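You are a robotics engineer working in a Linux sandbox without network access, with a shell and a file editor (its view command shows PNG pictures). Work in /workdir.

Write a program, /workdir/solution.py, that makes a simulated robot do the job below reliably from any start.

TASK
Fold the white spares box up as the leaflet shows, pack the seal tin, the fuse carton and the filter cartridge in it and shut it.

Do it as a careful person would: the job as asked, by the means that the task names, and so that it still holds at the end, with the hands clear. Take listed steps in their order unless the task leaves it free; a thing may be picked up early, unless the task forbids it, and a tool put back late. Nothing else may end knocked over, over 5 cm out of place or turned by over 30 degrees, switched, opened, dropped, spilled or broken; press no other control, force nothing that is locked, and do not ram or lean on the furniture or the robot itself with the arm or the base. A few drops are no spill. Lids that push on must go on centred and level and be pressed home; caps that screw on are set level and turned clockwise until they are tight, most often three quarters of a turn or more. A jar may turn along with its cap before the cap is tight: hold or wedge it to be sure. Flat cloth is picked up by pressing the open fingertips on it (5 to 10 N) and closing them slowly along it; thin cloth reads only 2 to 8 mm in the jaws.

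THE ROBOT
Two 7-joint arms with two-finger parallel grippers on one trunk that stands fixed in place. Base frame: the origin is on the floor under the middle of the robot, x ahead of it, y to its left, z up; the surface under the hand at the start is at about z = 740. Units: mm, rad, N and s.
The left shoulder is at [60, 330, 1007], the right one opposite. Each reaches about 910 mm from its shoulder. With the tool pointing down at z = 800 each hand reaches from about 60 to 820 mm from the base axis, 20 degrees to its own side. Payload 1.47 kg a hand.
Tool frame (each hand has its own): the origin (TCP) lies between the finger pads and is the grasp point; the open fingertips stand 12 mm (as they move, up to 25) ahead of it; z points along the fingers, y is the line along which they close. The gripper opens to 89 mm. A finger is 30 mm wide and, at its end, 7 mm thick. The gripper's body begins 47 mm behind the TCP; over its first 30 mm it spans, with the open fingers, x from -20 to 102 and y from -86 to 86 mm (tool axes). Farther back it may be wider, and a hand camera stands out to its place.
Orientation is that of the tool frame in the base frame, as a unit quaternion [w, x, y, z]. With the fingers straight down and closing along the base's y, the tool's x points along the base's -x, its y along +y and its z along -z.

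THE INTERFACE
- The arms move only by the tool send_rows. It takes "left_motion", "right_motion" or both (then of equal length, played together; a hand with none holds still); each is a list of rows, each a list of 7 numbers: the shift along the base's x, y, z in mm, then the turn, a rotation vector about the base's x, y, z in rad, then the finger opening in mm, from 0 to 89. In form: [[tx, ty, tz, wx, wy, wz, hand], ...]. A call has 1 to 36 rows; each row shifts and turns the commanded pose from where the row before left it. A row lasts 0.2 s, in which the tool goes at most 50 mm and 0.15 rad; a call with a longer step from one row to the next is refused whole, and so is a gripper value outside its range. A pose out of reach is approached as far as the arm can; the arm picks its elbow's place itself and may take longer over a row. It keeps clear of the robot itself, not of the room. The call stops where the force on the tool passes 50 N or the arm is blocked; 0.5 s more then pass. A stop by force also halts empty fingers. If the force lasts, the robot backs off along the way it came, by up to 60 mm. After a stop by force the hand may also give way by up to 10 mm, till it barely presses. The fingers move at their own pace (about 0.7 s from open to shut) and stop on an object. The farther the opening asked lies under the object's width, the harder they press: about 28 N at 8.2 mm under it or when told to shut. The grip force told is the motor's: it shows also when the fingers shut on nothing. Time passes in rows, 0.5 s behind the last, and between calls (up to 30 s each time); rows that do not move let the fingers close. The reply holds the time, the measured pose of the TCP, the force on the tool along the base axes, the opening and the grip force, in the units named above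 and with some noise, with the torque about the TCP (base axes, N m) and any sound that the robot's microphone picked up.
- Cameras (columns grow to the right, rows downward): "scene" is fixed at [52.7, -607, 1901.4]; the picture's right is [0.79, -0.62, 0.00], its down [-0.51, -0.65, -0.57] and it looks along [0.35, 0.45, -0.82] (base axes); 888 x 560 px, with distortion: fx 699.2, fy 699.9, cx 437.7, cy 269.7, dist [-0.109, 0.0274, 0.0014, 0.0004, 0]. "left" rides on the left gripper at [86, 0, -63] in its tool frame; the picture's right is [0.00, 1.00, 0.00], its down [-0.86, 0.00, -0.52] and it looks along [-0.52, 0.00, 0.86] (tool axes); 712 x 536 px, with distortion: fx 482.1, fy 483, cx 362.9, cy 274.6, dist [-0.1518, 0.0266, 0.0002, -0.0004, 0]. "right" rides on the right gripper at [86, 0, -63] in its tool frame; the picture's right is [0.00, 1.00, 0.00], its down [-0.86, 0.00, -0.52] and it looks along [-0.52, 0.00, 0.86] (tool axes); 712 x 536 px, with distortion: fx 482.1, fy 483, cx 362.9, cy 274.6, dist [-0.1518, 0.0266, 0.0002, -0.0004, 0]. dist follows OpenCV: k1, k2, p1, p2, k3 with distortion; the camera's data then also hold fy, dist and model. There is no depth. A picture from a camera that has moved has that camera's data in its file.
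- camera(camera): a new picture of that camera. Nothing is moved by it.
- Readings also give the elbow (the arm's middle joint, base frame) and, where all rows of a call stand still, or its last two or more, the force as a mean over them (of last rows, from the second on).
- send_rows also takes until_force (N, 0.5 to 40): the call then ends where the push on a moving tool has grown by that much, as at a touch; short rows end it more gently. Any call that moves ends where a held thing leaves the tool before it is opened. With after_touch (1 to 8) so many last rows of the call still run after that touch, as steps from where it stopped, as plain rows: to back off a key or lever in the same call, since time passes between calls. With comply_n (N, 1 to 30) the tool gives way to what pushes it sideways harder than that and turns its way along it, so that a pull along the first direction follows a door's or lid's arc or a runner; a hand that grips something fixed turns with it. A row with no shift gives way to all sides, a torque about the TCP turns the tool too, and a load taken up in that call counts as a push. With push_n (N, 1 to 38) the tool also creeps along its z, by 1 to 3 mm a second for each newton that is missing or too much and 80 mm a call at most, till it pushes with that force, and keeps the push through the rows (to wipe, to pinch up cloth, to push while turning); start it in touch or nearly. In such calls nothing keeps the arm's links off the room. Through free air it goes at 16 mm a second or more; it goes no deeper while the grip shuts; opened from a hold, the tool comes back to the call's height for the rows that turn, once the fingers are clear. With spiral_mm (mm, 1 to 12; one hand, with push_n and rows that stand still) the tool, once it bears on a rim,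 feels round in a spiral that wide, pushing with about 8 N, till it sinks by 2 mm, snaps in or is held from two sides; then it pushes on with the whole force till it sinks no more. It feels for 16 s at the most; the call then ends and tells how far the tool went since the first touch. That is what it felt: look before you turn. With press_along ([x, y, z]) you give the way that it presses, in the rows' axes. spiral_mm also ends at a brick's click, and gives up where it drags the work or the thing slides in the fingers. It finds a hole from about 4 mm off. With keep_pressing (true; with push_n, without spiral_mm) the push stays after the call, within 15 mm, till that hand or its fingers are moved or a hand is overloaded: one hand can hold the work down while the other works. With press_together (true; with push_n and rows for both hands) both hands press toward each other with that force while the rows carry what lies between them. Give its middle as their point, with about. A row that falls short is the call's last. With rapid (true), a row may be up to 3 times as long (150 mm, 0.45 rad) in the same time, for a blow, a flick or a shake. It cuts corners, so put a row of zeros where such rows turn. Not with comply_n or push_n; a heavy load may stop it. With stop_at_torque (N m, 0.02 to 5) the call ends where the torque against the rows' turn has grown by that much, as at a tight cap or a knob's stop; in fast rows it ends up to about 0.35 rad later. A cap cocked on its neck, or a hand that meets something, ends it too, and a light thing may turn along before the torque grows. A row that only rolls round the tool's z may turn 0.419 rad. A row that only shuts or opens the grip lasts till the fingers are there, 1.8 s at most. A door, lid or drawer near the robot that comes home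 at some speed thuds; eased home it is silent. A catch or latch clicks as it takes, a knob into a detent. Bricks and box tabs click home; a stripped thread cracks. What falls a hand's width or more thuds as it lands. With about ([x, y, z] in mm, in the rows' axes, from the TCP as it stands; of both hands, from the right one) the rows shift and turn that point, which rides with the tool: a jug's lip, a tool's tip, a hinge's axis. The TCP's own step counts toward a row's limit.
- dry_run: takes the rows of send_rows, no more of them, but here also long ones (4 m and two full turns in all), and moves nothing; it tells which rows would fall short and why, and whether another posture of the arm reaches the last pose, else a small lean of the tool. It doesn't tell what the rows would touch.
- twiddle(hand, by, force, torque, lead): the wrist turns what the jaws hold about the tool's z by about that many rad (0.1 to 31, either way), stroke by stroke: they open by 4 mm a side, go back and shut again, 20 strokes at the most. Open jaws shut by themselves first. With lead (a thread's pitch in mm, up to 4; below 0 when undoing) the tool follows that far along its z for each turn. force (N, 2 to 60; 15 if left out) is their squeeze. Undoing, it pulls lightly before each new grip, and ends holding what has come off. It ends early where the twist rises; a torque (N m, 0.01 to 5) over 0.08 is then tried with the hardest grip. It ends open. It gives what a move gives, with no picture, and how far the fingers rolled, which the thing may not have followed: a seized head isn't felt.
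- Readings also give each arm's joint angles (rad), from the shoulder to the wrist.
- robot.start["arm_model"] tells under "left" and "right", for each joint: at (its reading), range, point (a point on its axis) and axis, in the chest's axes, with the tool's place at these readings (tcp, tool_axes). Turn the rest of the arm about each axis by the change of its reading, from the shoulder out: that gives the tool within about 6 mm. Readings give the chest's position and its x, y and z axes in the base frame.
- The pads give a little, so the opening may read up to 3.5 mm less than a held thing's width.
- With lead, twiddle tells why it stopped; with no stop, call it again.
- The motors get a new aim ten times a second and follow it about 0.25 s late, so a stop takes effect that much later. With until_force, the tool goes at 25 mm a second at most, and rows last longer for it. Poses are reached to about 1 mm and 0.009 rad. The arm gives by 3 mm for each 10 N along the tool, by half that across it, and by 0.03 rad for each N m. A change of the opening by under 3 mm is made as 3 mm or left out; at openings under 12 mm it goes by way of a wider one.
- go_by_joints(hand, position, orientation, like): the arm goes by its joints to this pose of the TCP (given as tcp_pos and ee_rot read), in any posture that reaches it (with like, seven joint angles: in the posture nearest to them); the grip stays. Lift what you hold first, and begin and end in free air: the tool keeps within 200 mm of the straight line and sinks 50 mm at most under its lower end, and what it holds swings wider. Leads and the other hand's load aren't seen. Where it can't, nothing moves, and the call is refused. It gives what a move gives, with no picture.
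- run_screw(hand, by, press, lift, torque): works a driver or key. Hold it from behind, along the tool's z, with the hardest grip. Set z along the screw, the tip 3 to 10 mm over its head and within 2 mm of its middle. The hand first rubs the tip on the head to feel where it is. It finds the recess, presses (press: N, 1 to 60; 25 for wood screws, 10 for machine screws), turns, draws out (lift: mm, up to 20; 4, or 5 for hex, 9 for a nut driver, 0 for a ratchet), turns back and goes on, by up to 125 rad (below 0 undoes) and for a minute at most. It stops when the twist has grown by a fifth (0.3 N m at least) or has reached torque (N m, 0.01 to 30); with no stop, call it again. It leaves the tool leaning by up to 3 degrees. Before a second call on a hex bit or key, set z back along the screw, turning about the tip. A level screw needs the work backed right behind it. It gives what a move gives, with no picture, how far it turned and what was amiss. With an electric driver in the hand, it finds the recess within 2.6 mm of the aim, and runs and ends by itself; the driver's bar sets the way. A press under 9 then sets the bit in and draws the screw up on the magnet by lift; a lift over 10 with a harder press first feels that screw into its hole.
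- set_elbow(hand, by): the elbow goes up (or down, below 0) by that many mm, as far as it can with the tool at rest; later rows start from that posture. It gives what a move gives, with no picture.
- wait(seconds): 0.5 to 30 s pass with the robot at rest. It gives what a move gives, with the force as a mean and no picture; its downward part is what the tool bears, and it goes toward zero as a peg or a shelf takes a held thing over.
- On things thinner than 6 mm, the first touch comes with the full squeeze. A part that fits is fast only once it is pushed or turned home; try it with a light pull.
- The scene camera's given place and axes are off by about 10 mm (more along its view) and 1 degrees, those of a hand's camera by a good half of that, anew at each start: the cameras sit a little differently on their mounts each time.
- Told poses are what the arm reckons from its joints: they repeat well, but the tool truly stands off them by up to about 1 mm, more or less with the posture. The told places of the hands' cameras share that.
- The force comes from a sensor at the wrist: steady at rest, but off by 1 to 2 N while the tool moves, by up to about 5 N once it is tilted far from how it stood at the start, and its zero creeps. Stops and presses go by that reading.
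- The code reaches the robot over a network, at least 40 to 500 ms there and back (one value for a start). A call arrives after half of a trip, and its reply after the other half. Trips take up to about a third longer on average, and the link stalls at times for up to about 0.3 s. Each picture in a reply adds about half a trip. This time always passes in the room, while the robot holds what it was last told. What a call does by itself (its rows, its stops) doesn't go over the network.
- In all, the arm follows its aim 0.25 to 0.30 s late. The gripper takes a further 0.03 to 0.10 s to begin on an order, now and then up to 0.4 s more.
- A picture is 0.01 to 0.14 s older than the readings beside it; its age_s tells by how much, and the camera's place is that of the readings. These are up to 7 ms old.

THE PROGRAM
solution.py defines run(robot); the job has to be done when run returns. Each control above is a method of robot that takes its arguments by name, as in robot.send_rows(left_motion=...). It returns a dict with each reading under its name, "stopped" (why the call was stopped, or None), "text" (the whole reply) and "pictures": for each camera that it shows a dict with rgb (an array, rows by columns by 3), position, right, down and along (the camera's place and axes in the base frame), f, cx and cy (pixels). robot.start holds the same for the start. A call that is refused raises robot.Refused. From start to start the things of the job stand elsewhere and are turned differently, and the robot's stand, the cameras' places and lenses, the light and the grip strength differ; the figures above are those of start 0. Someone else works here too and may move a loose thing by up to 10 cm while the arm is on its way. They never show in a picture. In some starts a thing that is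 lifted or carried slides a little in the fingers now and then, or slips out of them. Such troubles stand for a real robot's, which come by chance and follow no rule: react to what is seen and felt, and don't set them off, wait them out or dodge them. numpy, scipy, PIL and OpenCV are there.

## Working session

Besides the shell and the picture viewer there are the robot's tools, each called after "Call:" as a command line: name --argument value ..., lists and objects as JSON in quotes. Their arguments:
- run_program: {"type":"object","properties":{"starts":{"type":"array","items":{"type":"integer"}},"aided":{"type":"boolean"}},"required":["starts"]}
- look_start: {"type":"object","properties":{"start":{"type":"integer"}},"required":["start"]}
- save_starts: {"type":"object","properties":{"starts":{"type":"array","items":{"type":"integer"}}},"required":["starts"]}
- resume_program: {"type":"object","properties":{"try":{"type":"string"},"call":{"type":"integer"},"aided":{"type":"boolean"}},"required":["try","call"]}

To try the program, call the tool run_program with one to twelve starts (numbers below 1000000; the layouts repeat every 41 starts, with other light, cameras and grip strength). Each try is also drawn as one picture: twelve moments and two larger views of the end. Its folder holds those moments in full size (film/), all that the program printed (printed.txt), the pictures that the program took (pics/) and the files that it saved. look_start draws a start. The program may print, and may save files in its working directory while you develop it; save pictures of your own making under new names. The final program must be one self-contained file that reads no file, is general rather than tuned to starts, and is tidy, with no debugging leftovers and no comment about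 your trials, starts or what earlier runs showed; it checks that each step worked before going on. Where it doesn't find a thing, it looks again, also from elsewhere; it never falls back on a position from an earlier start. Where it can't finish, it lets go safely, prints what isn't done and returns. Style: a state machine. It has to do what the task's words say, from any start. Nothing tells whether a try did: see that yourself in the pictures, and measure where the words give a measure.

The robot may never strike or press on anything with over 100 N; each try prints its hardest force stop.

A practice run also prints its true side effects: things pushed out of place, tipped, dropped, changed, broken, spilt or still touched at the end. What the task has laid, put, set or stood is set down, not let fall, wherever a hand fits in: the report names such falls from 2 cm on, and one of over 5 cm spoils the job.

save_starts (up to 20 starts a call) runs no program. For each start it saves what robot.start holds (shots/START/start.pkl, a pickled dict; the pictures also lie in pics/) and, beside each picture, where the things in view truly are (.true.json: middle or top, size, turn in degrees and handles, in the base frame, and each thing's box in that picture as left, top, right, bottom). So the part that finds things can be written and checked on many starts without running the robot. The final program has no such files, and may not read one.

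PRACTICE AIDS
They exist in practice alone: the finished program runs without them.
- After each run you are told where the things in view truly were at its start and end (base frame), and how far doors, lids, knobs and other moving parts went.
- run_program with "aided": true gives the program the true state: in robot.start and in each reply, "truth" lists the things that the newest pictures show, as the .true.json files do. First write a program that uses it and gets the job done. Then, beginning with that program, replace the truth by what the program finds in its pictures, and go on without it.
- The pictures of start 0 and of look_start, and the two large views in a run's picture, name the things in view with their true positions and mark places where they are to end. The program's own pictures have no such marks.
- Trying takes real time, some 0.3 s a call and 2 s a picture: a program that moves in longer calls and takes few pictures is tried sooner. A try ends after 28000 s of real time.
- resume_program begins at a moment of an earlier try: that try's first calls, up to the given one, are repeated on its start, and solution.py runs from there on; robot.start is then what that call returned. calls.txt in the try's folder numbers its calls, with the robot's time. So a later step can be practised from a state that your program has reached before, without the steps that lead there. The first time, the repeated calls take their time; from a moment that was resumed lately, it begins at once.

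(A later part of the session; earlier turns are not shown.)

```bash
cd /workdir && cat src/f_job.py
```

```text
# ---------------------------------------------------------------- the job

OTHER = {'left': 'right', 'right': 'left'}
PARKED = {hand: looking_down(430, 420 * OUTWARD[hand], 460, 0, 10) for hand in HANDS}
OVERVIEW = {'left': looking_down(540, 250, 500), 'right': looking_down(540, -170, 500)}
SURVEY = {'left': [looking_down(500, 280, 420, 80, 22), looking_down(520, 90, 420, -80)],
          'right': [looking_down(470, -120, 400, -80, 26), looking_down(500, 70, 420, 80)]}
SEARCH = [('right', -40, 80), ('right', -440, -80), ('right', -260, 80), ('left', 420, 80), ('left', 140, -80)]
HAND_HIGH = np.vstack([patch(-50, 50, -86, 86, pitch=50), patch(50, 115, -20, 20, pitch=40)])
WALLS = np.vstack([patch(-57, -57, -78, 78, pitch=4), patch(62, 62, -78, 78, pitch=4),
                   patch(-57, 62, -78, -78, pitch=4), patch(-57, 62, 78, 78, pitch=4)])
Carried = namedtuple('Carried', 'hand name point heading hang')     # where from, and how far it hangs below the tips


class Job:
    """A state machine: each state is a method that names the next state."""

    # For each state: how often it may be entered, and where to go on after trouble in it.
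    STATES = {
        'survey': (3, 'survey'),
        'inspect_tray': (40, 'inspect_tray'),
        'plan': (40, 'inspect_tray'),
        'make_room': (8, 'inspect_tray'),
        'drag': (14, 'inspect_tray'),
        'raise_sides': (4, 'inspect_tray'),
        'fold_ears': (3, 'inspect_tray'),
        'raise_front': (4, 'inspect_tray'),
        'roll_front': (4, 'inspect_tray'),
        'pack': (18, 'inspect_tray'),
        'lay_flat': (5, 'inspect_tray'),
        'inspect_lid': (12, 'inspect_lid'),
        'turn_tray': (4, 'inspect_lid'),
        'crease': (4, 'inspect_lid'),
        'raise_lid': (3, 'inspect_lid'),
        'close_lid': (3, 'inspect_shut'),
        'catch_lid': (2, 'inspect_shut'),
        'tuck_lid': (5, 'inspect_shut'),
        'inspect_shut': (8, 'inspect_shut'),
    }

    def __init__(self, robot):
        self.robot, self.arms = robot, Arms(robot)
        self.lenses = {hand: Lens() for hand in HANDS}
        self.box = self.room = self.way = self.needed = self.blocking = self.carried = self.flush = None
        self.flat, self.fold, self.todo = True, 'raise_sides', [-1, 1]
        self.folded = {}                # for flaps that have been lifted: whether their folding went through
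        self.spares, self.askew, self.visits = {}, {}, Counter()
        self.fallen = {}                # for spares that have slipped: the tries left at taking them out of the tray
        self.undone = ['folding the box', 'packing the spares', 'shutting the lid']

    def run(self, state='survey'):
        troubles = Counter()
        while state != 'done':
            self.visits[state] += 1
            limit, after_trouble = self.STATES[state]
            if self.visits[state] > limit or troubles[state] > 4:
                print('Giving up at %s.' % state)
                break
            try:
                state = getattr(self, state)()
            except (Trouble, self.robot.Refused) as trouble:
                print('Trouble in %s: %s' % (state, trouble))
                troubles[state] += 1
                self.back_off()
                state = after_trouble
        self.back_off()
        print('Not done: %s.' % ', '.join(self.undone) if self.undone else 'The box is folded, packed and shut.')

    def finished(self, step):
        self.undone = [other for other in self.undone if other != step]

    def back_off(self):
        """Sets down what is carried, lets go of all else and takes the hands clear; one that holds down goes last."""
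        arms = self.arms

        def let_go(hand):
            if hand in arms.strain:
                arms.release(hand)
            elif arms.width(hand) > arms.aim[hand].g + 2:
                arms.shift(hand, 0 * Z, min(89, arms.width(hand) + 20), rest=2)
            arms.shift(hand, Z * beyond(TABLE + 75, tip_of(arms.aim[hand])[2]), step=15)

        steps = [self.put_back, *(partial(let_go, hand) for hand in sorted(HANDS, key=arms.strain.__contains__)),
                 lambda: arms.travel(PARKED, over=200), *(partial(arms.settle, h, PARKED[h]) for h in HANDS)]
        for step in steps:
            for hand in HANDS:
                arms.sync(hand)
            with suppress(Trouble, self.robot.Refused):
                step()

    # ---- looking

    def view(self, hand):
        return View(self.robot.camera(camera=hand)['pictures'][hand], self.lenses[hand])

    def look(self, goals, over=130):
        """Takes both hands to these poses, with the arms well set, and gives their views."""
        self.arms.travel(goals, over)
        for hand in HANDS:
            self.arms.settle(hand, goals[hand])
        return [self.view(hand) for hand in HANDS]

    def watching(self, hand, aside, eye=35, target=35):
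        """A look at the box from this hand's side, or from as near to there as the arm reaches with ease."""
        wish = np.maximum(self.box.at(eye, 0, 450) + Y * aside * OUTWARD[hand], (380, -np.inf, 0))
        easy = vec(400, 200 * OUTWARD[hand], wish[2])
        poses = [looking(point, self.box.at(target, 0)) for point in np.linspace(wish, easy, 21)]
        return min(poses, key=lambda pose: beyond(stretch(hand, pose), 590))

    def locate(self, sure, maybe, aside, eye, target):
        """Finds the box by a part that is sure to show; gives both hands' views and which other parts show too."""
        for goals, half in (({h: self.watching(h, aside, eye, target) for h in HANDS}, 140), (OVERVIEW, 280)):
            views = self.look(goals)
            box = fit_box(views, [sure], self.box, (14, 7, 3))
            if showing(views, sure, box) < 0.7:
                box = match_box(views, [sure], self.box.o, half, self.box.deg + np.arange(-48, 49, 3))
                box = fit_box(views, [sure], box, (14, 7, 3))
            if showing(views, sure, box) < 0.7:
                continue
            parts = [part for part in maybe if showing(views, part, box) > 0.6]
            expected, self.box = self.box, fit_box(views, [sure, *parts], box, (4, 3))
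            if goals is OVERVIEW or np.linalg.norm(self.box.o - expected.o) > 40:
                raise Trouble('the box is not where it was left')
            return views, parts
        raise Trouble('the box is not to be seen')

    def confirm(self, parts, hands=HANDS):
        if any(shifted(self.view(hand), parts, self.box) for hand in hands):
            raise Trouble('the box has moved')

    def spot(self, name, views, middle=vec(520, 0, 0), half=560, floor=0):
        """Notes where a spare shows best in these views; tells whether it does. A fallen one may lie any way up."""
        spare, fallen = SPARES[name], name in self.fallen
        limit = 1.3 if spare.round else 2.2
        looks = [spare, UPTURNED[name]] if fallen and name in UPTURNED else [spare]
        found = [(misfit, place) for view, look in product(views, looks)
                 for misfit, place in view.spares(look, middle, half, floor)
                 if misfit < limit + 3.5 * fallen and self.room.on_table(place)]
        if found:
            misfit, self.spares[name] = min(found, key=lambda item: item[0])
            self.askew[name] = misfit > limit
        return bool(found)

    def search(self, names):
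        """Looks from one place after another until all these spares are found."""
        for hand, y, heading in SEARCH:
            if not names:
                return
            self.arms.travel({hand: looking_down(self.room.edge + 190, y, 410, heading, 27),
                              OTHER[hand]: PARKED[OTHER[hand]]}, over=250)
            views = [self.view(hand)]
            names = [name for name in SPARES if not self.spot(name, views) and name in names]
        if names:
            raise Trouble('not to be seen: ' + ', '.join(names))

    def revisit(self, name, hand, floor=0):
        """Checks a spare's place, and searches if it is gone. Under glare only a little of its colour shows."""
        place, views = self.spares[name], []
        for camera in (hand, OTHER[hand]):
            views.append(self.view(camera))
            if self.spot(name, views[-1:], place.o, 130, floor):
                return True
        if coloured(views, SPARES[name], place.world(SPARES[name].body) + Z * 20) > 0.08:
            return True
        self.search([name])
        return False

    # ---- handling the spares

    def points_of(self, names):
        return np.vstack([self.spares[name].world(SPARES[name].body) for name in names])

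    def grip_for(self, name):
        """The best hand and heading to take a spare with, and the room that the fingers have then."""
        spare, place = SPARES[name], self.spares[name]
        others = self.points_of([other for other in SPARES if other != name])
        if 'folding the box' not in self.undone:
            others = np.vstack([others, self.box.world(WALLS)])
        choices = []
        for hand in HANDS:
            for heading in range(-90, 91, 10) if spare.round else wrap(place.deg + vec(90, -90)):
                room = finger_room(name, place, heading, others)
                cost = beyond(10, room) ** 2 + (heading / 45) ** 2 + beyond(abs(heading), 130)
                cost += 10 * self.room.crowding(place.o[None], Place(*place.o[:2], heading).world(HAND_HIGH))
                reach = stretch(hand, over_spare(place.o, heading, spare.width, 75))
                cost += beyond(reach, 620) ** 2 + 50 * ((place.o[1] - self.box.o[1] - 80) * OUTWARD[hand] < 0)
                choices.append((cost, hand, heading, room))
        return min(choices)[1:]

    def first_to_take(self, name):
        """This spare, or else the neighbour that leaves the fingers no room at it."""
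        if self.grip_for(name)[2] > 2:
            return name
        others = [other for other in SPARES if other != name and not self.packed(other)]
        return min(others, key=lambda other: gap(self.points_of([name]), self.points_of([other])), default=name)

    def take(self, name):
        """Looks at a spare from close by and grips it. Tells whether it was still there."""
        arms, width, place = self.arms, SPARES[name].width, self.spares[name]
        hand, heading, _ = self.grip_for(name)
        arms.travel({hand: over_spare(place.o, heading, width, 75, width + 24),
                     OTHER[hand]: self.watching(OTHER[hand], 280)}, over=100)
        if not self.revisit(name, hand) or np.linalg.norm(self.spares[name].o - place.o) > 12:
            return False
        heading += 0 if SPARES[name].round else wrap(2 * (self.spares[name].deg - place.deg)) / 2
        point = self.spares[name].o
        top, highest, slack = (57, 30, 9) if name in self.fallen else (27, 12, 4.5)
        arms.go(hand, *(over_spare(point, heading, width, z, width + 12) for z in (70, top)), step=20)
        hang = top - arms.lower(hand, top - 7, top - 10, force=3, step=4)
        if hang > highest:
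            raise Trouble('the fingers came down on something')
        arms.shift(hand, 0 * Z, width - 9, rest=3)
        if not -4.5 < arms.width(hand) - width < slack:
            raise Trouble('the %s is not between the fingers' % name)
        self.carried = Carried(hand, name, point, heading, max(7, hang))
        return True

    def carry(self, *stations):
        """Takes the spare through these (point, heading, height of its underside)."""
        hand, name, _, _, hang = self.carried
        width = SPARES[name].width
        why, _ = self.arms.send({hand: [over_spare(point, heading, width, z + hang) for point, heading, z in stations]},
                                step=24, swing=0.12)
        if why:
            self.arms.shift(hand, 0 * Z, rest=1)
        if self.arms.width(hand) < width - 6:
            self.carried, self.fallen[name] = None, 4
            self.spares[name] = Place(*self.arms.pose(hand).p[:2], self.spares[name].deg)
            raise Trouble('the %s slipped out of the fingers' % name)
        if why:
            raise Trouble('the arm was stopped ' + why)

    def set_down(self, point, heading):
        """Lowers the spare until it stands, and lets go."""
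        arms, (hand, name, _, _, hang) = self.arms, self.carried
        width = SPARES[name].width
        self.carry((point, heading, 40))
        if arms.lower(hand, 38 + hang, 33, force=2.5, step=2.5) < 23:
            raise Trouble('the %s came down on something' % name)
        arms.shift(hand, 0 * Z, width + 7, rest=2)
        self.carried, self.spares[name] = None, Place(*point[:2], heading + 90)
        self.fallen.pop(name, None)
        arms.go(hand, *(over_spare(point, heading, width, z, g) for z, g in ((60, width + 7), (90, 89))), step=20)

    def put_back(self):
        if self.carried:
            hand, _, point, heading, _ = self.carried
            self.carry((vec(*self.arms.aim[hand].p[:2], TABLE), heading, 64), (point, heading, 64))
            self.set_down(point, heading)

    def packed(self, name):
        a, l, _ = self.box.local(self.points_of([name])).T
        return a.min() > -52 and a.max() < 60 and abs(l).max() < 72

    def spot_in_tray(self, name):
        """The spare's own place in the tray, or the nearest one that is still free, and the hand's heading there."""
        spare = SPARES[name]
        others = [other for other in SPARES if other != name]
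        others = np.vstack([WALLS, self.box.local(self.points_of(others))])
        spots = np.vstack([[*spare.spot, 0], patch(-30, 38, -48, 48, pitch=4)])
        fingers = patch(-15, 15, -spare.width / 2 - 14, spare.width / 2 + 14, pitch=5)
        choices = []
        for deg in (0, -30, 30, -60, 60, 90):
            room = gap(spots[:, None] + np.vstack([spare.body @ turn(Z, 90).T, fingers]) @ turn(Z, deg).T, others)
            cost = np.linalg.norm(spots - spots[0], axis=1) + 30 * beyond(4, room) + abs(deg) / 3
            choices.append((cost.min(), deg, np.argmin(cost)))
        _, deg, best = min(choices)
        return self.box.world(spots[best]), wrap(2 * (self.box.deg + deg)) / 2

    # ---- folding

    def above(self, flap):
        return flap.above(89 if flap.name in self.folded else 45)

    def fold_flap(self, hand, flap):
        """Folds a flap over, and gives the force without load. One that has been up before is straddled, not lifted."""
        g, free = self.above(flap).g, self.arms.force(hand)
        if flap.name not in self.folded:
            lift_flap(self.arms, hand, flap)
        self.folded[flap.name] = False
        fold_over(self.arms, hand, flap, g)
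        self.folded[flap.name] = True
        return free

    def to_fold(self, flap, views, under, least=0.8):
        """Whether a flap's folding was broken off, or it still hides the table at these points."""
        return not self.folded.get(flap.name, True) or bare(views, self.box.world(under)) < least

    # ---- the states

    def survey(self):
        """Finds the blank, the spares and the free table, and learns how the cameras sit."""
        arms = self.arms
        arms.follow({hand: [Pose(vec(400, 260 * OUTWARD[hand], 1130), arms.aim[hand].R, 89)] for hand in HANDS})
        for hand in HANDS:
            arms.settle(hand, OVERVIEW[hand])
        views = [self.view(hand) for hand in HANDS]
        for hand in HANDS:
            for pose in SURVEY[hand]:
                arms.travel({hand: pose, OTHER[hand]: PARKED[OTHER[hand]]}, over=300)
                views.append(self.view(hand))
        box = match_box(views, FLAT, vec(540, 60, TABLE), 300, range(-180, 180, 4))
        self.box = fit_box(views, FLAT, box, (14, 7, 5, 4, 3), list(self.lenses.values()))
        if np.mean([showing(views, part, self.box) for part in FLAT]) < 0.6:
            raise Trouble('the blank is not to be seen')
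        self.room = Room(views, self.box)
        self.search([name for name in SPARES if not self.spot(name, views)])
        self.room.measure(self.spares)
        return 'plan'

    def inspect_tray(self):
        """Looks how far the tray has come, which checks the last step and tells the next one."""
        views, parts = self.locate('lid', ('front', 'sides', 'rim'), 125, -70, 35)
        box, across = self.box, {-1: views[:1], 1: views[1:]}
        for name, place in list(self.spares.items()):
            self.spot(name, views, place.o, 150)
        if self.to_fold(inner_wall(box), views, patch(-138, -130, -60, 60), 0.3):
            sides = [side for side in (-1, 1)
                     if self.to_fold(side_wall(box, side), views, patch(-40, 40, side * 104, side * 122))]
            ears = [(side, end) for side in (1, -1) for end in (-1, 1)
                    if bare(across[side], box.world(patch(end * 96, end * 106, side * 85, side * 85, 30, 2))) < 0.6]
            self.fold, self.todo = 'raise_sides' if sides else 'fold_ears' if ears else 'raise_front', sides or ears
            self.flat = len(sides) == 2
            return 'plan'
        rolled = 'rim' in parts and bare(views, box.world(patch(-110, -90, -60, 60))) > 0.8
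        if not rolled or 'click' not in self.arms.heard:
            self.fold, self.flat = 'roll_front', False
            return 'plan'
        self.finished('folding the box')
        return 'pack'

    def plan(self):
        """Decides whether the next fold can be made where the box lies, and what is in the way."""
        slack = (12 if self.flat else 70) + beyond(self.visits['drag'], 4) ** 2
        goal = self.room.place_to_fold(self.box, self.spares, slack)
        self.way = [] if goal is self.box else self.room.way(self.box, goal, BLANK, self.spares)
        self.needed = np.vstack([goal.world(FOLD_LOW), *(place.world(BLANK) for place in self.way)])
        hits = in_way(self.needed[:, :2], self.spares, 8 if self.flat else 0)
        self.blocking = [name for name, hit in zip(self.spares, hits) if hit]
        return 'make_room' if self.blocking else 'drag' if self.way else self.fold

    def make_room(self):
        name = self.first_to_take(self.blocking[0])
        if self.take(name):
            hand, _, point, heading, _ = self.carried
            aside = self.room.spot_aside(hand, name, self.spares, self.needed)
            self.carry((point, heading, 40), (aside, heading, 40))
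            self.set_down(aside, heading)
        return 'inspect_tray'

    def drag(self):
        """Slides the box along its way, as far as the wrists can turn with it."""
        way = list(takewhile(lambda place: abs(place.deg - self.way[0].deg) < 62, self.way))
        way = way[:1] + way[:0:-3][::-1]
        middle = Place(*np.mean([numbers(way[0]), numbers(way[-1])], axis=0))
        touch = partial(on_blank, middle) if self.flat else on_base
        self.arms.travel({'right': self.watching('right', 280), **touch(way[0], 25)}, over=130)
        self.confirm(FLAT if self.flat else ('lid',))
        slide(self.arms, way, touch)
        self.box = Place(*way[-1].o[:2], wrap(way[-1].deg))
        return 'inspect_tray'

    def raise_sides(self):
        for side in self.todo:
            hand, holder, flap = HAND_AT[side], HAND_AT[-side], side_wall(self.box, side)
            self.arms.travel({hand: self.above(flap), holder: over_base(self.box, side)})
            self.confirm(('front', 'lid'))
            hold(self.arms, holder, 26)
            self.fold_flap(hand, flap)
            let_rise(self.arms, hand, flap)
        return 'inspect_tray'

    def fold_ears(self):
        arms, box = self.arms, self.box
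        for side, ears in groupby(self.todo, key=lambda ear: ear[0]):
            hand, holder, ends = HAND_AT[side], HAND_AT[-side], [end for _, end in ears]
            arms.travel({hand: over_ear(box, side, ends[0]), holder: over_base(box, side)})
            self.confirm(('front', 'lid'))
            hold(arms, holder, 26)
            for end in ends:
                arms.travel({hand: over_ear(box, side, end)}, over=75)
                fold_ear(arms, box, side, end)
            straighten(arms, box, side)
        return 'inspect_tray'

    def raise_front(self):
        arms, box = self.arms, self.box
        arms.reach_round({'right': self.above(inner_wall(box)), 'left': behind_front(box)})
        self.confirm(('lid',))
        hold(arms, 'left', 28)
        free = self.fold_flap('right', inner_wall(box))
        raise_front_wall(arms, box, free)
        return 'inspect_tray'

    def roll_front(self):
        arms, box = self.arms, self.box
        arms.reach_round({'right': before_front(box), 'left': on_back_ears(box, 80, 89)})
        self.confirm(('lid',), ['left'])
        hold_sides(arms, box)
        roll_inner_wall(arms, box)
        press_tabs(arms, box)
        return 'inspect_tray'

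    def pack(self):
        """Puts the next spare in its place. One that fell into the tray stays there only if it cannot be taken."""
        loose = [name for name, tries in self.fallen.items() if tries > 0 and self.grip_for(name)[2] > 2]
        loose += [name for name in SPARES if not self.packed(name)]
        if not loose:
            self.finished('packing the spares')
            return 'turn_tray'
        name = self.todo = self.first_to_take(loose[0])
        if name in self.fallen:
            self.fallen[name] -= 1
            if self.askew.get(name):
                return 'lay_flat'
        if self.take(name):
            hand, _, point, heading, _ = self.carried
            (spot, turned), way = self.spot_in_tray(name), self.box.o - point
            before = point + unit(way) * beyond(np.linalg.norm(way), 150)
            self.carry((point, heading, 40), (before, heading, 40), (before, heading, 64), (spot, turned, 64))
            self.confirm(('lid',), [OTHER[hand]])
            self.set_down(spot, turned)
            self.revisit(name, hand, CARD)
        return 'pack'

    def lay_flat(self):
        """Takes a spare that has fallen askew to a free place, and lets go of it aslant, so that it settles flat."""
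        arms, name = self.arms, self.todo
        if self.take(name):
            hand, _, point, heading, _ = self.carried
            aside = self.room.spot_aside(hand, name, self.spares, self.box.world(FOLD_LOW))
            self.carry((point, heading, 64), (aside, heading, 64), (aside, heading, 40))
            held = arms.aim[hand]
            arms.go(hand, tip_at(tip_of(held), held.R @ turn(Y, 36), held.g))
            arms.lower(hand, 65, 20, force=2.5, step=2.5)
            self.carried, self.spares[name], self.askew[name] = None, Place(*aside[:2], heading + 90), False
            arms.shift(hand, 0 * Z, SPARES[name].width + 20, rest=3)
            arms.shift(hand, Z * 70, step=15)
        return 'inspect_tray'

    def inspect_lid(self):
        """Looks how far the lid has come, which checks the last step and tells the next one."""
        views, parts = self.locate('rim', ('lid',), 150, 85, 85)
        box = self.box
        if 'lid' in self.folded:
            return 'close_lid'
        if 'lid' in parts and self.room.place_to_shut(box, 25 * self.visits['turn_tray']) is not box:
            return 'turn_tray'
        self.todo = [side for side in (1, -1)
                     if self.to_fold(wing(box, side), views, patch(175, 205, side * 100, side * 112))]
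        self.todo += [0] * int(self.to_fold(tuck(box), views, patch(272, 275, -45, 45), 0.5))
        return 'crease' if self.todo else 'raise_lid'

    def turn_tray(self):
        """Takes the tray by its front wall and swings it round, so that both hands reach its lid."""
        arms = self.arms
        way = self.room.way(self.box, self.room.place_to_shut(self.box), TRAY, {}, gripped=True)
        arms.travel({'right': on_front_wall(self.box, 70, 32), 'left': self.watching('left', 280)}, over=100)
        self.confirm(('lid',), ['left'])
        pinch(arms, 'right', on_front_wall(self.box, 31, 32), 10)
        arms.go('right', *(on_front_wall(place, 31, 0) for place in way[:0:-3][::-1]), step=12, swing=0.07)
        unpinch(arms, 'right', Z * 40)
        self.box = way[-1]
        return 'inspect_lid'

    def crease(self):
        """Folds the wings (sides 1 and -1) and the tuck (0) while the lid still lies flat."""
        arms, box = self.arms, self.box
        flaps = [wing(box, side) if side else tuck(box) for side in self.todo]
        arms.travel({'left': self.above(flaps[0]), 'right': over_lid(box)})
        hold(arms, 'right', 34)
        for side, flap in zip(self.todo, flaps):
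            if flap is not flaps[0]:
                arms.travel({'left': self.above(flap)})
            free = self.fold_flap('left', flap)
            if side:
                set_wing(arms, free)
                let_rise(arms, 'left', flap)
            else:
                arms.go('left', flap.pad(30, 45, 15, 45), flap.pad(32, 70, 15, 45), step=14)
        return 'inspect_lid'

    def raise_lid(self):
        arms, box = self.arms, self.box
        arms.travel({'right': on_far_side(box, 70, 32), 'left': on_wing(box, 0, 30, 55)}, over=100)
        pinch(arms, 'right', on_far_side(box, 31, 32), CARD)
        swing_lid(arms, box)
        self.folded['lid'] = True
        unpinch(arms, 'right', Z * 40)
        return 'inspect_lid'

    def close_lid(self):
        bring_lid_over(self.arms, self.box)
        return 'tuck_lid'

    def catch_lid(self):
        """Gets back to a lid that has stayed part of the way down."""
        astride = astride_lid(self.box, 147)
        goals = {'left': moved(astride, -astride.R[:, 2] * 50), 'right': thumb(self.box, -112, 78, 25)}
        self.arms.travel(goals, over=190)
        self.arms.go('left', astride, step=8)
        return 'tuck_lid'

    def tuck_lid(self):
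        tuck_in(self.arms, self.box)
        self.flush = press_lid(self.arms, self.box)
        return 'inspect_shut'

    def inspect_shut(self):
        """A shut lid hides the spares from above, and does not hide the table before the box from behind."""
        views, _ = self.locate('rim', (), 130, -60, 0)
        box = self.box
        inside = box.world(patch(-55, 60, -70, 70, 23, 4))
        if any(coloured(views, SPARES[name], inside) > 0.025 for name in ('fuse carton', 'filter cartridge')):
            return 'close_lid'
        self.arms.travel({'left': looking(box.at(230, 0, 280), box.at(-30, 0, RIM))}, over=200)
        if not self.flush or bare([self.view('left')], box.world(patch(-77, -75, -60, 60, 54, 5))) < 0.5:
            return 'catch_lid'
        self.finished('shutting the lid')
        return 'done'


def run(robot):
    Job(robot).run()
```

```bash
cd /workdir && cat src/d_fold.py src/e_lid.py
```

```text
# ---------------------------------------------------------------- folding the tray
# The blank lies with its lid away from the robot. One hand holds it down, the other one folds.

MID = CARD / 2                          # height of the creases over the table
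HAND_AT = {1: 'left', -1: 'right'}


class Flap(namedtuple('Flap', 'name hinge out length camera top lean push', defaults=[28, 10])):
    """A panel to fold: a point under its crease, the way out to its edge, and how the hand goes about it.

    That is: the side of the hand's camera, the angle to fold to, the greatest lean, and the push that lifts the edge.
    """

    def pad(self, out, z, lean, g, finger=1):
        """The tip of the outer (or, with -1, the inner) pad at this place beside the crease."""
        R = axes(leaning(self.out, lean), self.camera)
        return tip_at(self.hinge + self.out * out + Z * z, R, g, self.out * finger)

    def above(self, g=45):
        return self.pad(self.length + 10, 60, 5, g)


def over_hold(point, toward, lean, camera, g):
    return tip_at(point + Z * 25, axes(leaning(toward, lean), camera), g)


def hold(arms, hand, force):
    """Comes down from a pose of over_hold and keeps the card pressed."""
    arms.shift(hand, -Z * 13, step=12)
    arms.press(hand, force)


def bear_on(arms, hand, way, push, free):
    """Moves on along `way` until the finger pushes with about that force, and only lightly on the table."""
    for _ in range(4):
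        felt = arms.force(hand) - free
        missing = push + felt @ way
        if abs(missing) < 1.2 and felt[2] < 8:
            return
        arms.shift(hand, way * np.clip(missing / STIFFNESS, -4, 5) + Z * beyond(felt[2], 6) / 5, step=2)


def roll_up(arms, hand, flap):
    """Takes the pad, and by friction the edge that it bears on, up round the flap's crease."""
    start = tip_of(arms.aim[hand], flap.out) - flap.hinge
    radius, floor, g = start @ flap.out, start[2], arms.aim[hand].g
    arms.go(hand, *(flap.pad(radius * cos(t), floor + radius * sin(t), 5 + t / 4, g) for t in range(5, 51, 5)), step=6)


def lift_flap(arms, hand, flap):
    """Lays a pad against the edge of a flap that lies flat, and rolls it up; harder, if the edge slips off."""
    for push in flap.push + vec(0, 3, 5):
        arms.go(hand, flap.pad(flap.length + 10, 25, 5, 45), flap.pad(flap.length + 10, 4, 5, 45), step=12)
        free = arms.force(hand)
        arms.lower(hand, 7, tip_of(arms.pose(hand), flap.out)[2] - TABLE - 2, force=2, step=0.8)
        arms.floor[hand] = tip_of(arms.aim[hand], flap.out)[2] - TABLE
        down = moved(arms.aim[hand], -Z * 1.2 - flap.out)
        arms.go(hand, down, moved(down, -flap.out * (8 + push / STIFFNESS)), step=2.5)
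        bear_on(arms, hand, -flap.out, push, free)
        if (arms.force(hand) - free) @ flap.out < push / 2:
            raise Trouble('the finger found no edge to bear on')
        roll_up(arms, hand, flap)
        if (arms.force(hand) - free) @ flap.out > 3:
            return
    raise Trouble('the %s slips off the finger' % flap.name)


def fold_over(arms, hand, flap, g):
    """Lets a lifted flap sink back, gets under its edge and pushes it round."""
    r = flap.length

    def pushing(t):
        lean = min(np.interp(t, [40, 90, 150], [10, 18, 28]), flap.lean)
        under = np.interp(t, [20, 80, 110, 150], [11, 14, 13, 6])
        if t > 90 - lean:
            out, z = (r - under) * cos(t), (r - under) * sin(t)
        else:
            out, z = r * cos(t) - under * sin(lean), r * sin(t) - under * cos(lean)
        return flap.pad(out + MID * sin(t), max(3.5, MID + z - MID * cos(t)), lean, np.interp(t, [90, 130], [g, 14]))

    arms.go(hand, flap.pad(r * cos(50) + 10, r * sin(50) + 6, 15, g), flap.pad(r + 8, 30, 10, g),
            flap.pad(r + 6, 3.5, 10, g), step=14)
    arms.go(hand, *map(pushing, range(10, min(flap.top, 140) + 1, 10)), step=8)
    if flap.top > 140:
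        arms.go(hand, pushing(flap.top), step=2)


def let_rise(arms, hand, flap):
    """Lets go of a flap that was folded so far over that it springs back to about upright."""
    back = [(-22, -14, 25, 20), (2, -5, 20, 45), (22, 8, 20, 45)]
    arms.go(hand, *(flap.pad(out, flap.length + z, min(lean, flap.lean), g) for out, z, lean, g in back), step=12)


def side_wall(box, side):
    return Flap(HAND_AT[side] + ' side', box.at(0, side * 81.5), box.L * side, 49.5, box.A, 156)


def over_base(box, side):
    """Where the other hand holds while this side is worked on."""
    return over_hold(box.at(0, -side * 12), -box.L * side, 25, -box.L * side, 50)


def at_ear(box, side, end, along, inward, back=0):
    """The inner pad's tip beside an ear's crease, with the outer finger just outside the side wall."""
    out = box.L * side
    g = max(12, (inward + 7) / cos(22))
    point = box.at(end * (63 + along), side * (81.5 - inward), max(8, 3.5 + g * sin(22)))
    R = axes(leaning(out, 22), box.A)
    return tip_at(point - R[:, 2] * back, R, g, -out)


def over_ear(box, side, end):
    return at_ear(box, side, end, 56, -36, 65)


def fold_ear(arms, box, side, end):
    """Sweeps an ear round with the inner finger, while the outer one backs the side wall."""
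    sweep = [(56, -10), (54, 6), (47, 20), (37, 30), (22, 37), (0, 37), (-22, 31), (-38, 23)]
    for path, step in (([(56, -36, 2)], 15), (sweep, 9), ([(-52, 26), (-78, 26), (-78, 26, 55)], 14)):
        arms.go(HAND_AT[side], *(at_ear(box, side, end, *p) for p in path), step=step)


def straighten(arms, box, side):
    """Pushes a side wall upright again, which its ears have levered outward."""
    path = [(30, 60), (24, 35), (0, 35), (20, 38), (24, 70)]
    arms.go(HAND_AT[side], *(side_wall(box, side).pad(*p, 20, 30) for p in path), step=15)


def inner_wall(box):
    return Flap('inner wall', box.at(-118, 0), -box.A, 52.5, box.L, 110, push=8)


def behind_front(box):
    """Where the left hand holds while the front wall is raised."""
    return over_hold(box.at(32, 0), box.A, 30, box.L, 0)


def raise_front_wall(arms, box, free):
    """Goes on from the creased inner wall: bears on its fold, and takes the front wall up by it."""
    wall = Flap('front wall', box.at(-66.5, 0), -box.A, 58, box.L, 90)
    arms.go('right', wall.pad(63, 34, 8, 65), wall.pad(63, 5, 5, 65), step=9)
    arms.go('right', wall.pad(63, arms.floor['right'] - 0.9, 5, 65), step=2)
    arms.shift('right', box.A * 9, step=2.5)
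    bear_on(arms, 'right', box.A, 9, free)
    roll_up(arms, 'right', wall)
    fold_over(arms, 'right', wall, 65)
    arms.go('right', wall.pad(45, 45, 20, 65), wall.pad(60, 100, 20, 65), step=15)


def on_back_ears(box, z, g):
    return tip_at(box.at(68, 0, z), axes(leaning(box.A, 15), box.A), g)


def hold_sides(arms, box):
    """Presses both back ears down, which stands the sides upright and levels the front ears."""
    arms.go('left', on_back_ears(box, 60, 89), step=12)
    arms.go('left', on_back_ears(box, 55, 86), on_back_ears(box, 49.5, 70), step=1.5)
    arms.press('left', 13)


def rolling(box, out, z, lean, g, aside=0):
    """The right hand's inner pad at the front wall. Leaning `aside`, it leaves room for the left hand."""
    R = turn(box.A, aside) @ axes(leaning(-box.A, lean), box.L)
    return tip_at(box.at(-66.5 - out, -25, z + 15 * sin(aside)), R, g, box.A)


def before_front(box):
    return rolling(box, 85, 112, 15, 60)


def roll_inner_wall(arms, box):
    """Rolls the inner wall over the ears with one finger, while the other one backs the front wall."""
    def round_crease(t, r):
        out, z = -8 - r * cos(t) - MID * sin(t), 53 - r * sin(t) + MID * cos(t)
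        lean = np.interp(t, [0, 30, 65], [30, 22, 0])
        return rolling(box, out, z, lean, (2.5 - out) / cos(lean))

    arms.go('right', rolling(box, 85, 58, 15, 60), rolling(box, 66, 64, 25, 60), step=15)
    arms.go('right', *(rolling(box, *p, 28, 62) for p in [(48, 74), (24, 78), (0, 78), (-25, 75), (-44, 68)]), step=7)
    arms.go('right', *(round_crease(t, 36 + t / 20) for t in range(-10, 61, 10)), step=5)
    squeeze = [(-31, 19, 34, 0), (-33, 13, 36, 10), (-35, 6, 38, 22),
               (-27, 6, 30, 22), (-20, 6, 22, 22), (-4, 6, 0, 22)]
    arms.go('right', *(rolling(box, out, z, 0, g, aside) for out, z, g, aside in squeeze), step=3, rest=2)
    if arms.width('right') > 21:
        raise Trouble('the inner wall did not come down')


def on_wall_top(box, z, aside=0):
    return tip_at(box.at(-62, 52 + aside, z + 15 * sin(40)), axes(leaning(box.L, 40), box.L), 0)


def press_tabs(arms, box):
    """The left hand presses the front wall's top, while the right one lets the tabs find their slots."""
    arms.release('left')
    arms.go('left', on_back_ears(box, 90, 89), step=20)
    arms.go('left', moved(on_wall_top(box, 105, 50), box.A * 70), on_wall_top(box, 80, 15), on_wall_top(box, 60))
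    for force in (27, 36):
        arms.press('left', force)
        for g in (0, 17):
            arms.shift('right', 0 * Z, g, rest=3)
        if 'click' in arms.heard:
            break
    arms.go('right', rolling(box, -19, 10, 0, 32, 22), rolling(box, -19, 70, 0, 32, 22), step=15)
    arms.release('left')


def fold_poses(box):
    """The poses in folding that take the longest and the shortest reach."""
    for side in (1, -1):
        yield HAND_AT[side], over_ear(box, side, 1)
        yield HAND_AT[side], at_ear(box, side, 1, 47, 20)
        yield HAND_AT[side], at_ear(box, side, -1, 56, -36)
        yield HAND_AT[-side], over_base(box, side)
    yield 'left', behind_front(box)
    yield 'left', on_back_ears(box, 80, 89)
    yield 'right', rolling(box, -35, 6, 0, 38)
    yield 'right', over_spare(box.at(34, 0), box.deg, 56, 70)


# ---------------------------------------------------------------- the lid
# The tray stands with its lid to the robot's left. The right hand holds it, the left one works the lid.

def wing(box, side):
    return Flap(HAND_AT[side] + ' wing', box.at(191, side * 75), box.L * side, 43.5, box.A, 172, lean=10)


def tuck(box):
    """It is creased only so far that it clears the table and still glides into the box."""
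    return Flap('tuck', box.at(237, 0), box.A, 42, -box.L, 100)


def over_lid(box):
    """Where the right hand holds while the wings and the tuck are creased."""
    return over_hold(box.at(135, 0), -box.A, 30, -box.A, 56)


def set_wing(arms, free):
    """Presses a folded wing flat for a moment, so that it comes to lean inward and passes inside the side wall."""
    bear_on(arms, 'left', -Z, 7.5, free)
    arms.wait(1.5)


def on_front_wall(box, z, g):
    return tip_at(box.at(-62.5, 0, z), axes(-Z, -box.L), g)


def on_far_side(box, z, g):
    """Gripped there, the tray cannot tip up when its lid is raised."""
    return tip_at(box.at(5, -81.5, z + 3), axes(leaning(-box.A, 20), -box.A), g)


def pinch(arms, hand, pose, thickness):
    """Goes round a wall of the box with the fingers open, and grips it."""
    arms.go(hand, pose, step=12)
    arms.shift(hand, 0 * Z, 0, rest=3)
    still_pinched(arms, hand, thickness)


def still_pinched(arms, hand, thickness):
    if not thickness / 2 < arms.width(hand) < thickness + 4:
        raise Trouble('the card is not between the %s fingers' % hand)


def unpinch(arms, hand, away):
    arms.shift(hand, 0 * Z, 31, rest=1)
    arms.shift(hand, away, step=16)


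def on_wing(box, t, g, back=0):
    """The hand round the near, inward leaning wing, when lid and back wall have swung up together by t degrees."""
    swing, inward = turn(-box.L, t), turn(box.A, 7)
    R = swing @ inward @ axes(leaning(box.A, 45), box.A)
    point = box.at(66.5, 0, MID) + swing @ (box.A * 108 + box.L * 75 + inward @ Z * 21)
    return tip_at(point - R[:, 2] * back, R, 3)._replace(g=g)


def swing_lid(arms, box):
    """Creases the foot of the back wall, so that the lid comes to rest off the table."""
    pinch(arms, 'left', on_wing(box, 0, 30), CARD)
    arms.go('left', *(on_wing(box, t, 0) for t in (10, 20, 30, 40, 50, 58, 64, 55, 45, 35, 27)), step=12, swing=0.1)
    still_pinched(arms, 'left', CARD)
    unpinch(arms, 'left', -arms.aim['left'].R[:, 2] * 60)


def stick(box, a, z, lean, g=0):
    """The leading edge of the left hand's finger that faces the front wall, at this place."""
    R = axes(leaning(box.A, lean), -box.L)
    return tip_at(box.at(a, 0, z) + R[:, 1] * np.sign(R[:, 1] @ box.A) * 7, R, g, -box.A)


def behind_lid(box, wall, t, r, lean, g=0):
    """That fingertip on the outside of the lid, r from its crease, with back wall and lid raised to these angles."""
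    a = 66.5 + 51 * cos(wall) + r * cos(t) + MID * sin(t)
    z = MID + 51 * sin(wall) + r * sin(t) - MID * cos(t)
    if t + lean < 90:
        under = 119.5 - r
        a, z = a + under * (cos(t) - sin(lean)), z + under * (sin(t) - cos(lean))
    return stick(box, a, z, lean, g)


def astride_lid(box, t, g=70):
    """One finger on the lid, the other one backing the back wall."""
    return behind_lid(box, 90, t, np.interp(t, [147, 155], [56, 62.3]) / sin(t - 90), 35, g)


def thumb(box, a, z, lean):
    """The right hand's fingers at the front, with the inner edge of their tips at this place."""
    R = axes(leaning(-box.A, lean), -box.A)
    return tip_at(box.at(a, 0, z) + R[:, 0] * 15, R, 40)


def bring_lid_over(arms, box):
    """Pushes the lid up, gets under the back wall and stands it up, then tips the lid over the tray."""
    arms.travel({'right': thumb(box, -58, 78, 25), 'left': stick(box, 268, 70, 45)}, over=190)
    hold(arms, 'right', 15)
    free = arms.force('left')
    rise = [(20, 24, 102), (25, 35, 100), (30, 45, 102), (38, 60, 104), (46, 75, 105), (53, 88, 106)]
    arms.go('left', stick(box, 244, 36, 45), stick(box, 222, 32, 45), *(behind_lid(box, *p, 45) for p in rise), step=15)
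    arms.go('left', *(stick(box, a, z, 48) for a, z in [(120, 115), (126, 60), (124, 16)]), step=15)
    arms.go('left', *(stick(box, 68 + 40 * cos(t), 40 * sin(t), 48) for t in (24, 35, 50, 65, 80, 91)), step=7)
    tip = [(90, 2, 45), (94, 20, 45), (102, 40, 45), (117, 52, 42), (132, 62, 38), (147, 69, 35)]
    arms.go('left', *(behind_lid(box, 90, *p) for p in tip), step=8)
    if np.linalg.norm(arms.force('left') - free) > 11:
        raise Trouble('the lid is caught on something')
    arms.go('left', *(astride_lid(box, 147, g) for g in (0, 25, 50, 70)), step=4)


def tuck_in(arms, box):
    """Bends the tuck back and lowers the lid, until the tuck's edge is behind the front wall."""
    arms.release('right', aside=-box.A * 14)
    arms.go('right', thumb(box, -112, 78, 25), thumb(box, -112, 115, 12), step=15)
    arms.go('left', astride_lid(box, 150), astride_lid(box, 155), step=8)
    bend = [(-76, 115), (-66.5, 95), (-62, 88), (-55, 83), (-47, 80)]
    arms.go('right', *(thumb(box, *p, 12) for p in bend), step=8)
    arms.follow({'left': [astride_lid(box, t) for t in (159, 163, 167)],
                 'right': [thumb(box, *p, 12) for p in [(-47, 72), (-48, 65), (-50, 60)]]}, step=4)
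    arms.go('right', thumb(box, -62, 62, 12), thumb(box, -80, 70, 12), thumb(box, -80, 100, 12), step=10)


def press_lid(arms, box):
    """Takes the lid nearly down and presses it home. Tells whether it came flush with the front wall."""
    arms.go('left', astride_lid(box, 172), astride_lid(box, 175), step=4)
    arms.go('right', thumb(box, -42, 100, 0), thumb(box, -42, 72, 0), step=15)
    flush = 12 < arms.lower('right', 24, 14, force=12, step=3) < 22
    arms.shift('left', Z * 30 + box.A * 30, step=8)
    arms.shift('right', Z * 10, step=3)
    arms.follow({hand: [moved(arms.aim[hand], Z * 130 + Y * 40 * OUTWARD[hand])] for hand in HANDS}, step=25)
    return flush


def shut_poses(box):
    """The poses in shutting that take the longest reach."""
    yield 'right', over_lid(box)
    yield 'right', on_far_side(box, 70, 32)
    yield 'right', thumb(box, -42, 100, 0)
    yield 'left', wing(box, -1).above()
    yield 'left', astride_lid(box, 167)


# ---------------------------------------------------------------- carrying and dragging

def over_spare(point, heading, width, z, g=None):
    """The hand upright, so that its tips stand z over the point once they have shut to this width."""
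    return tip_at(point + Z * z, axes(-Z, turn(Z, heading) @ X), width)._replace(g=width - 9 if g is None else g)


def finger_room(name, place, heading, others):
    """How far the open fingers round a spare stay from the points of other things."""
    inner = SPARES[name].width / 2 + 6
    fingers = np.vstack([patch(-15, 15, side * inner, side * (inner + 11), pitch=5) for side in (1, -1)])
    return gap(Place(*place.o[:2], heading).world(fingers), others)


def on_blank(middle, place, z):
    """Both hands' shut fingers over the flat blank at `place`, set so that they stand well when it is at `middle`."""
    poses = {}
    for hand in HANDS:
        point = middle.o + Y * 108 * OUTWARD[hand]
        reach = (point - SHOULDER[hand]) * (1, 1, 0)
        R = axes(leaning(-unit(reach), np.interp(np.linalg.norm(reach), [540, 700], [0, 20])), reach)
        poses[hand] = tip_at(place.world(middle.local(point)) + Z * z, place.R @ middle.R.T @ R, 0)
    return poses


def on_base(place, z):
    """The left hand's open fingers over the base, between walls that are up."""
    return {'left': tip_at(place.at(0, 0, z), axes(-Z, place.A), 70)}


def slide(arms, way, touch):
    """Presses the hands on the card where `touch` puts them, and leads it through these places."""
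    first = touch(way[0], 0)
    free = {hand: arms.force(hand) for hand in first}
    for hand in first:
        hold(arms, hand, 10)
    offset = {hand: arms.aim[hand].p - pose.p for hand, pose in first.items()}
    arms.follow({h: [moved(touch(place, 0)[h], offset[h]) for place in way[1:]] for h in first}, step=14, swing=0.08)
    lag = {hand: (free[hand] - arms.force(hand)) * vec(1, 1, 0) / STIFFNESS for hand in first}
    arms.follow({hand: [moved(arms.aim[hand], lag[hand])] for hand in first})
    arms.release(*first)
```

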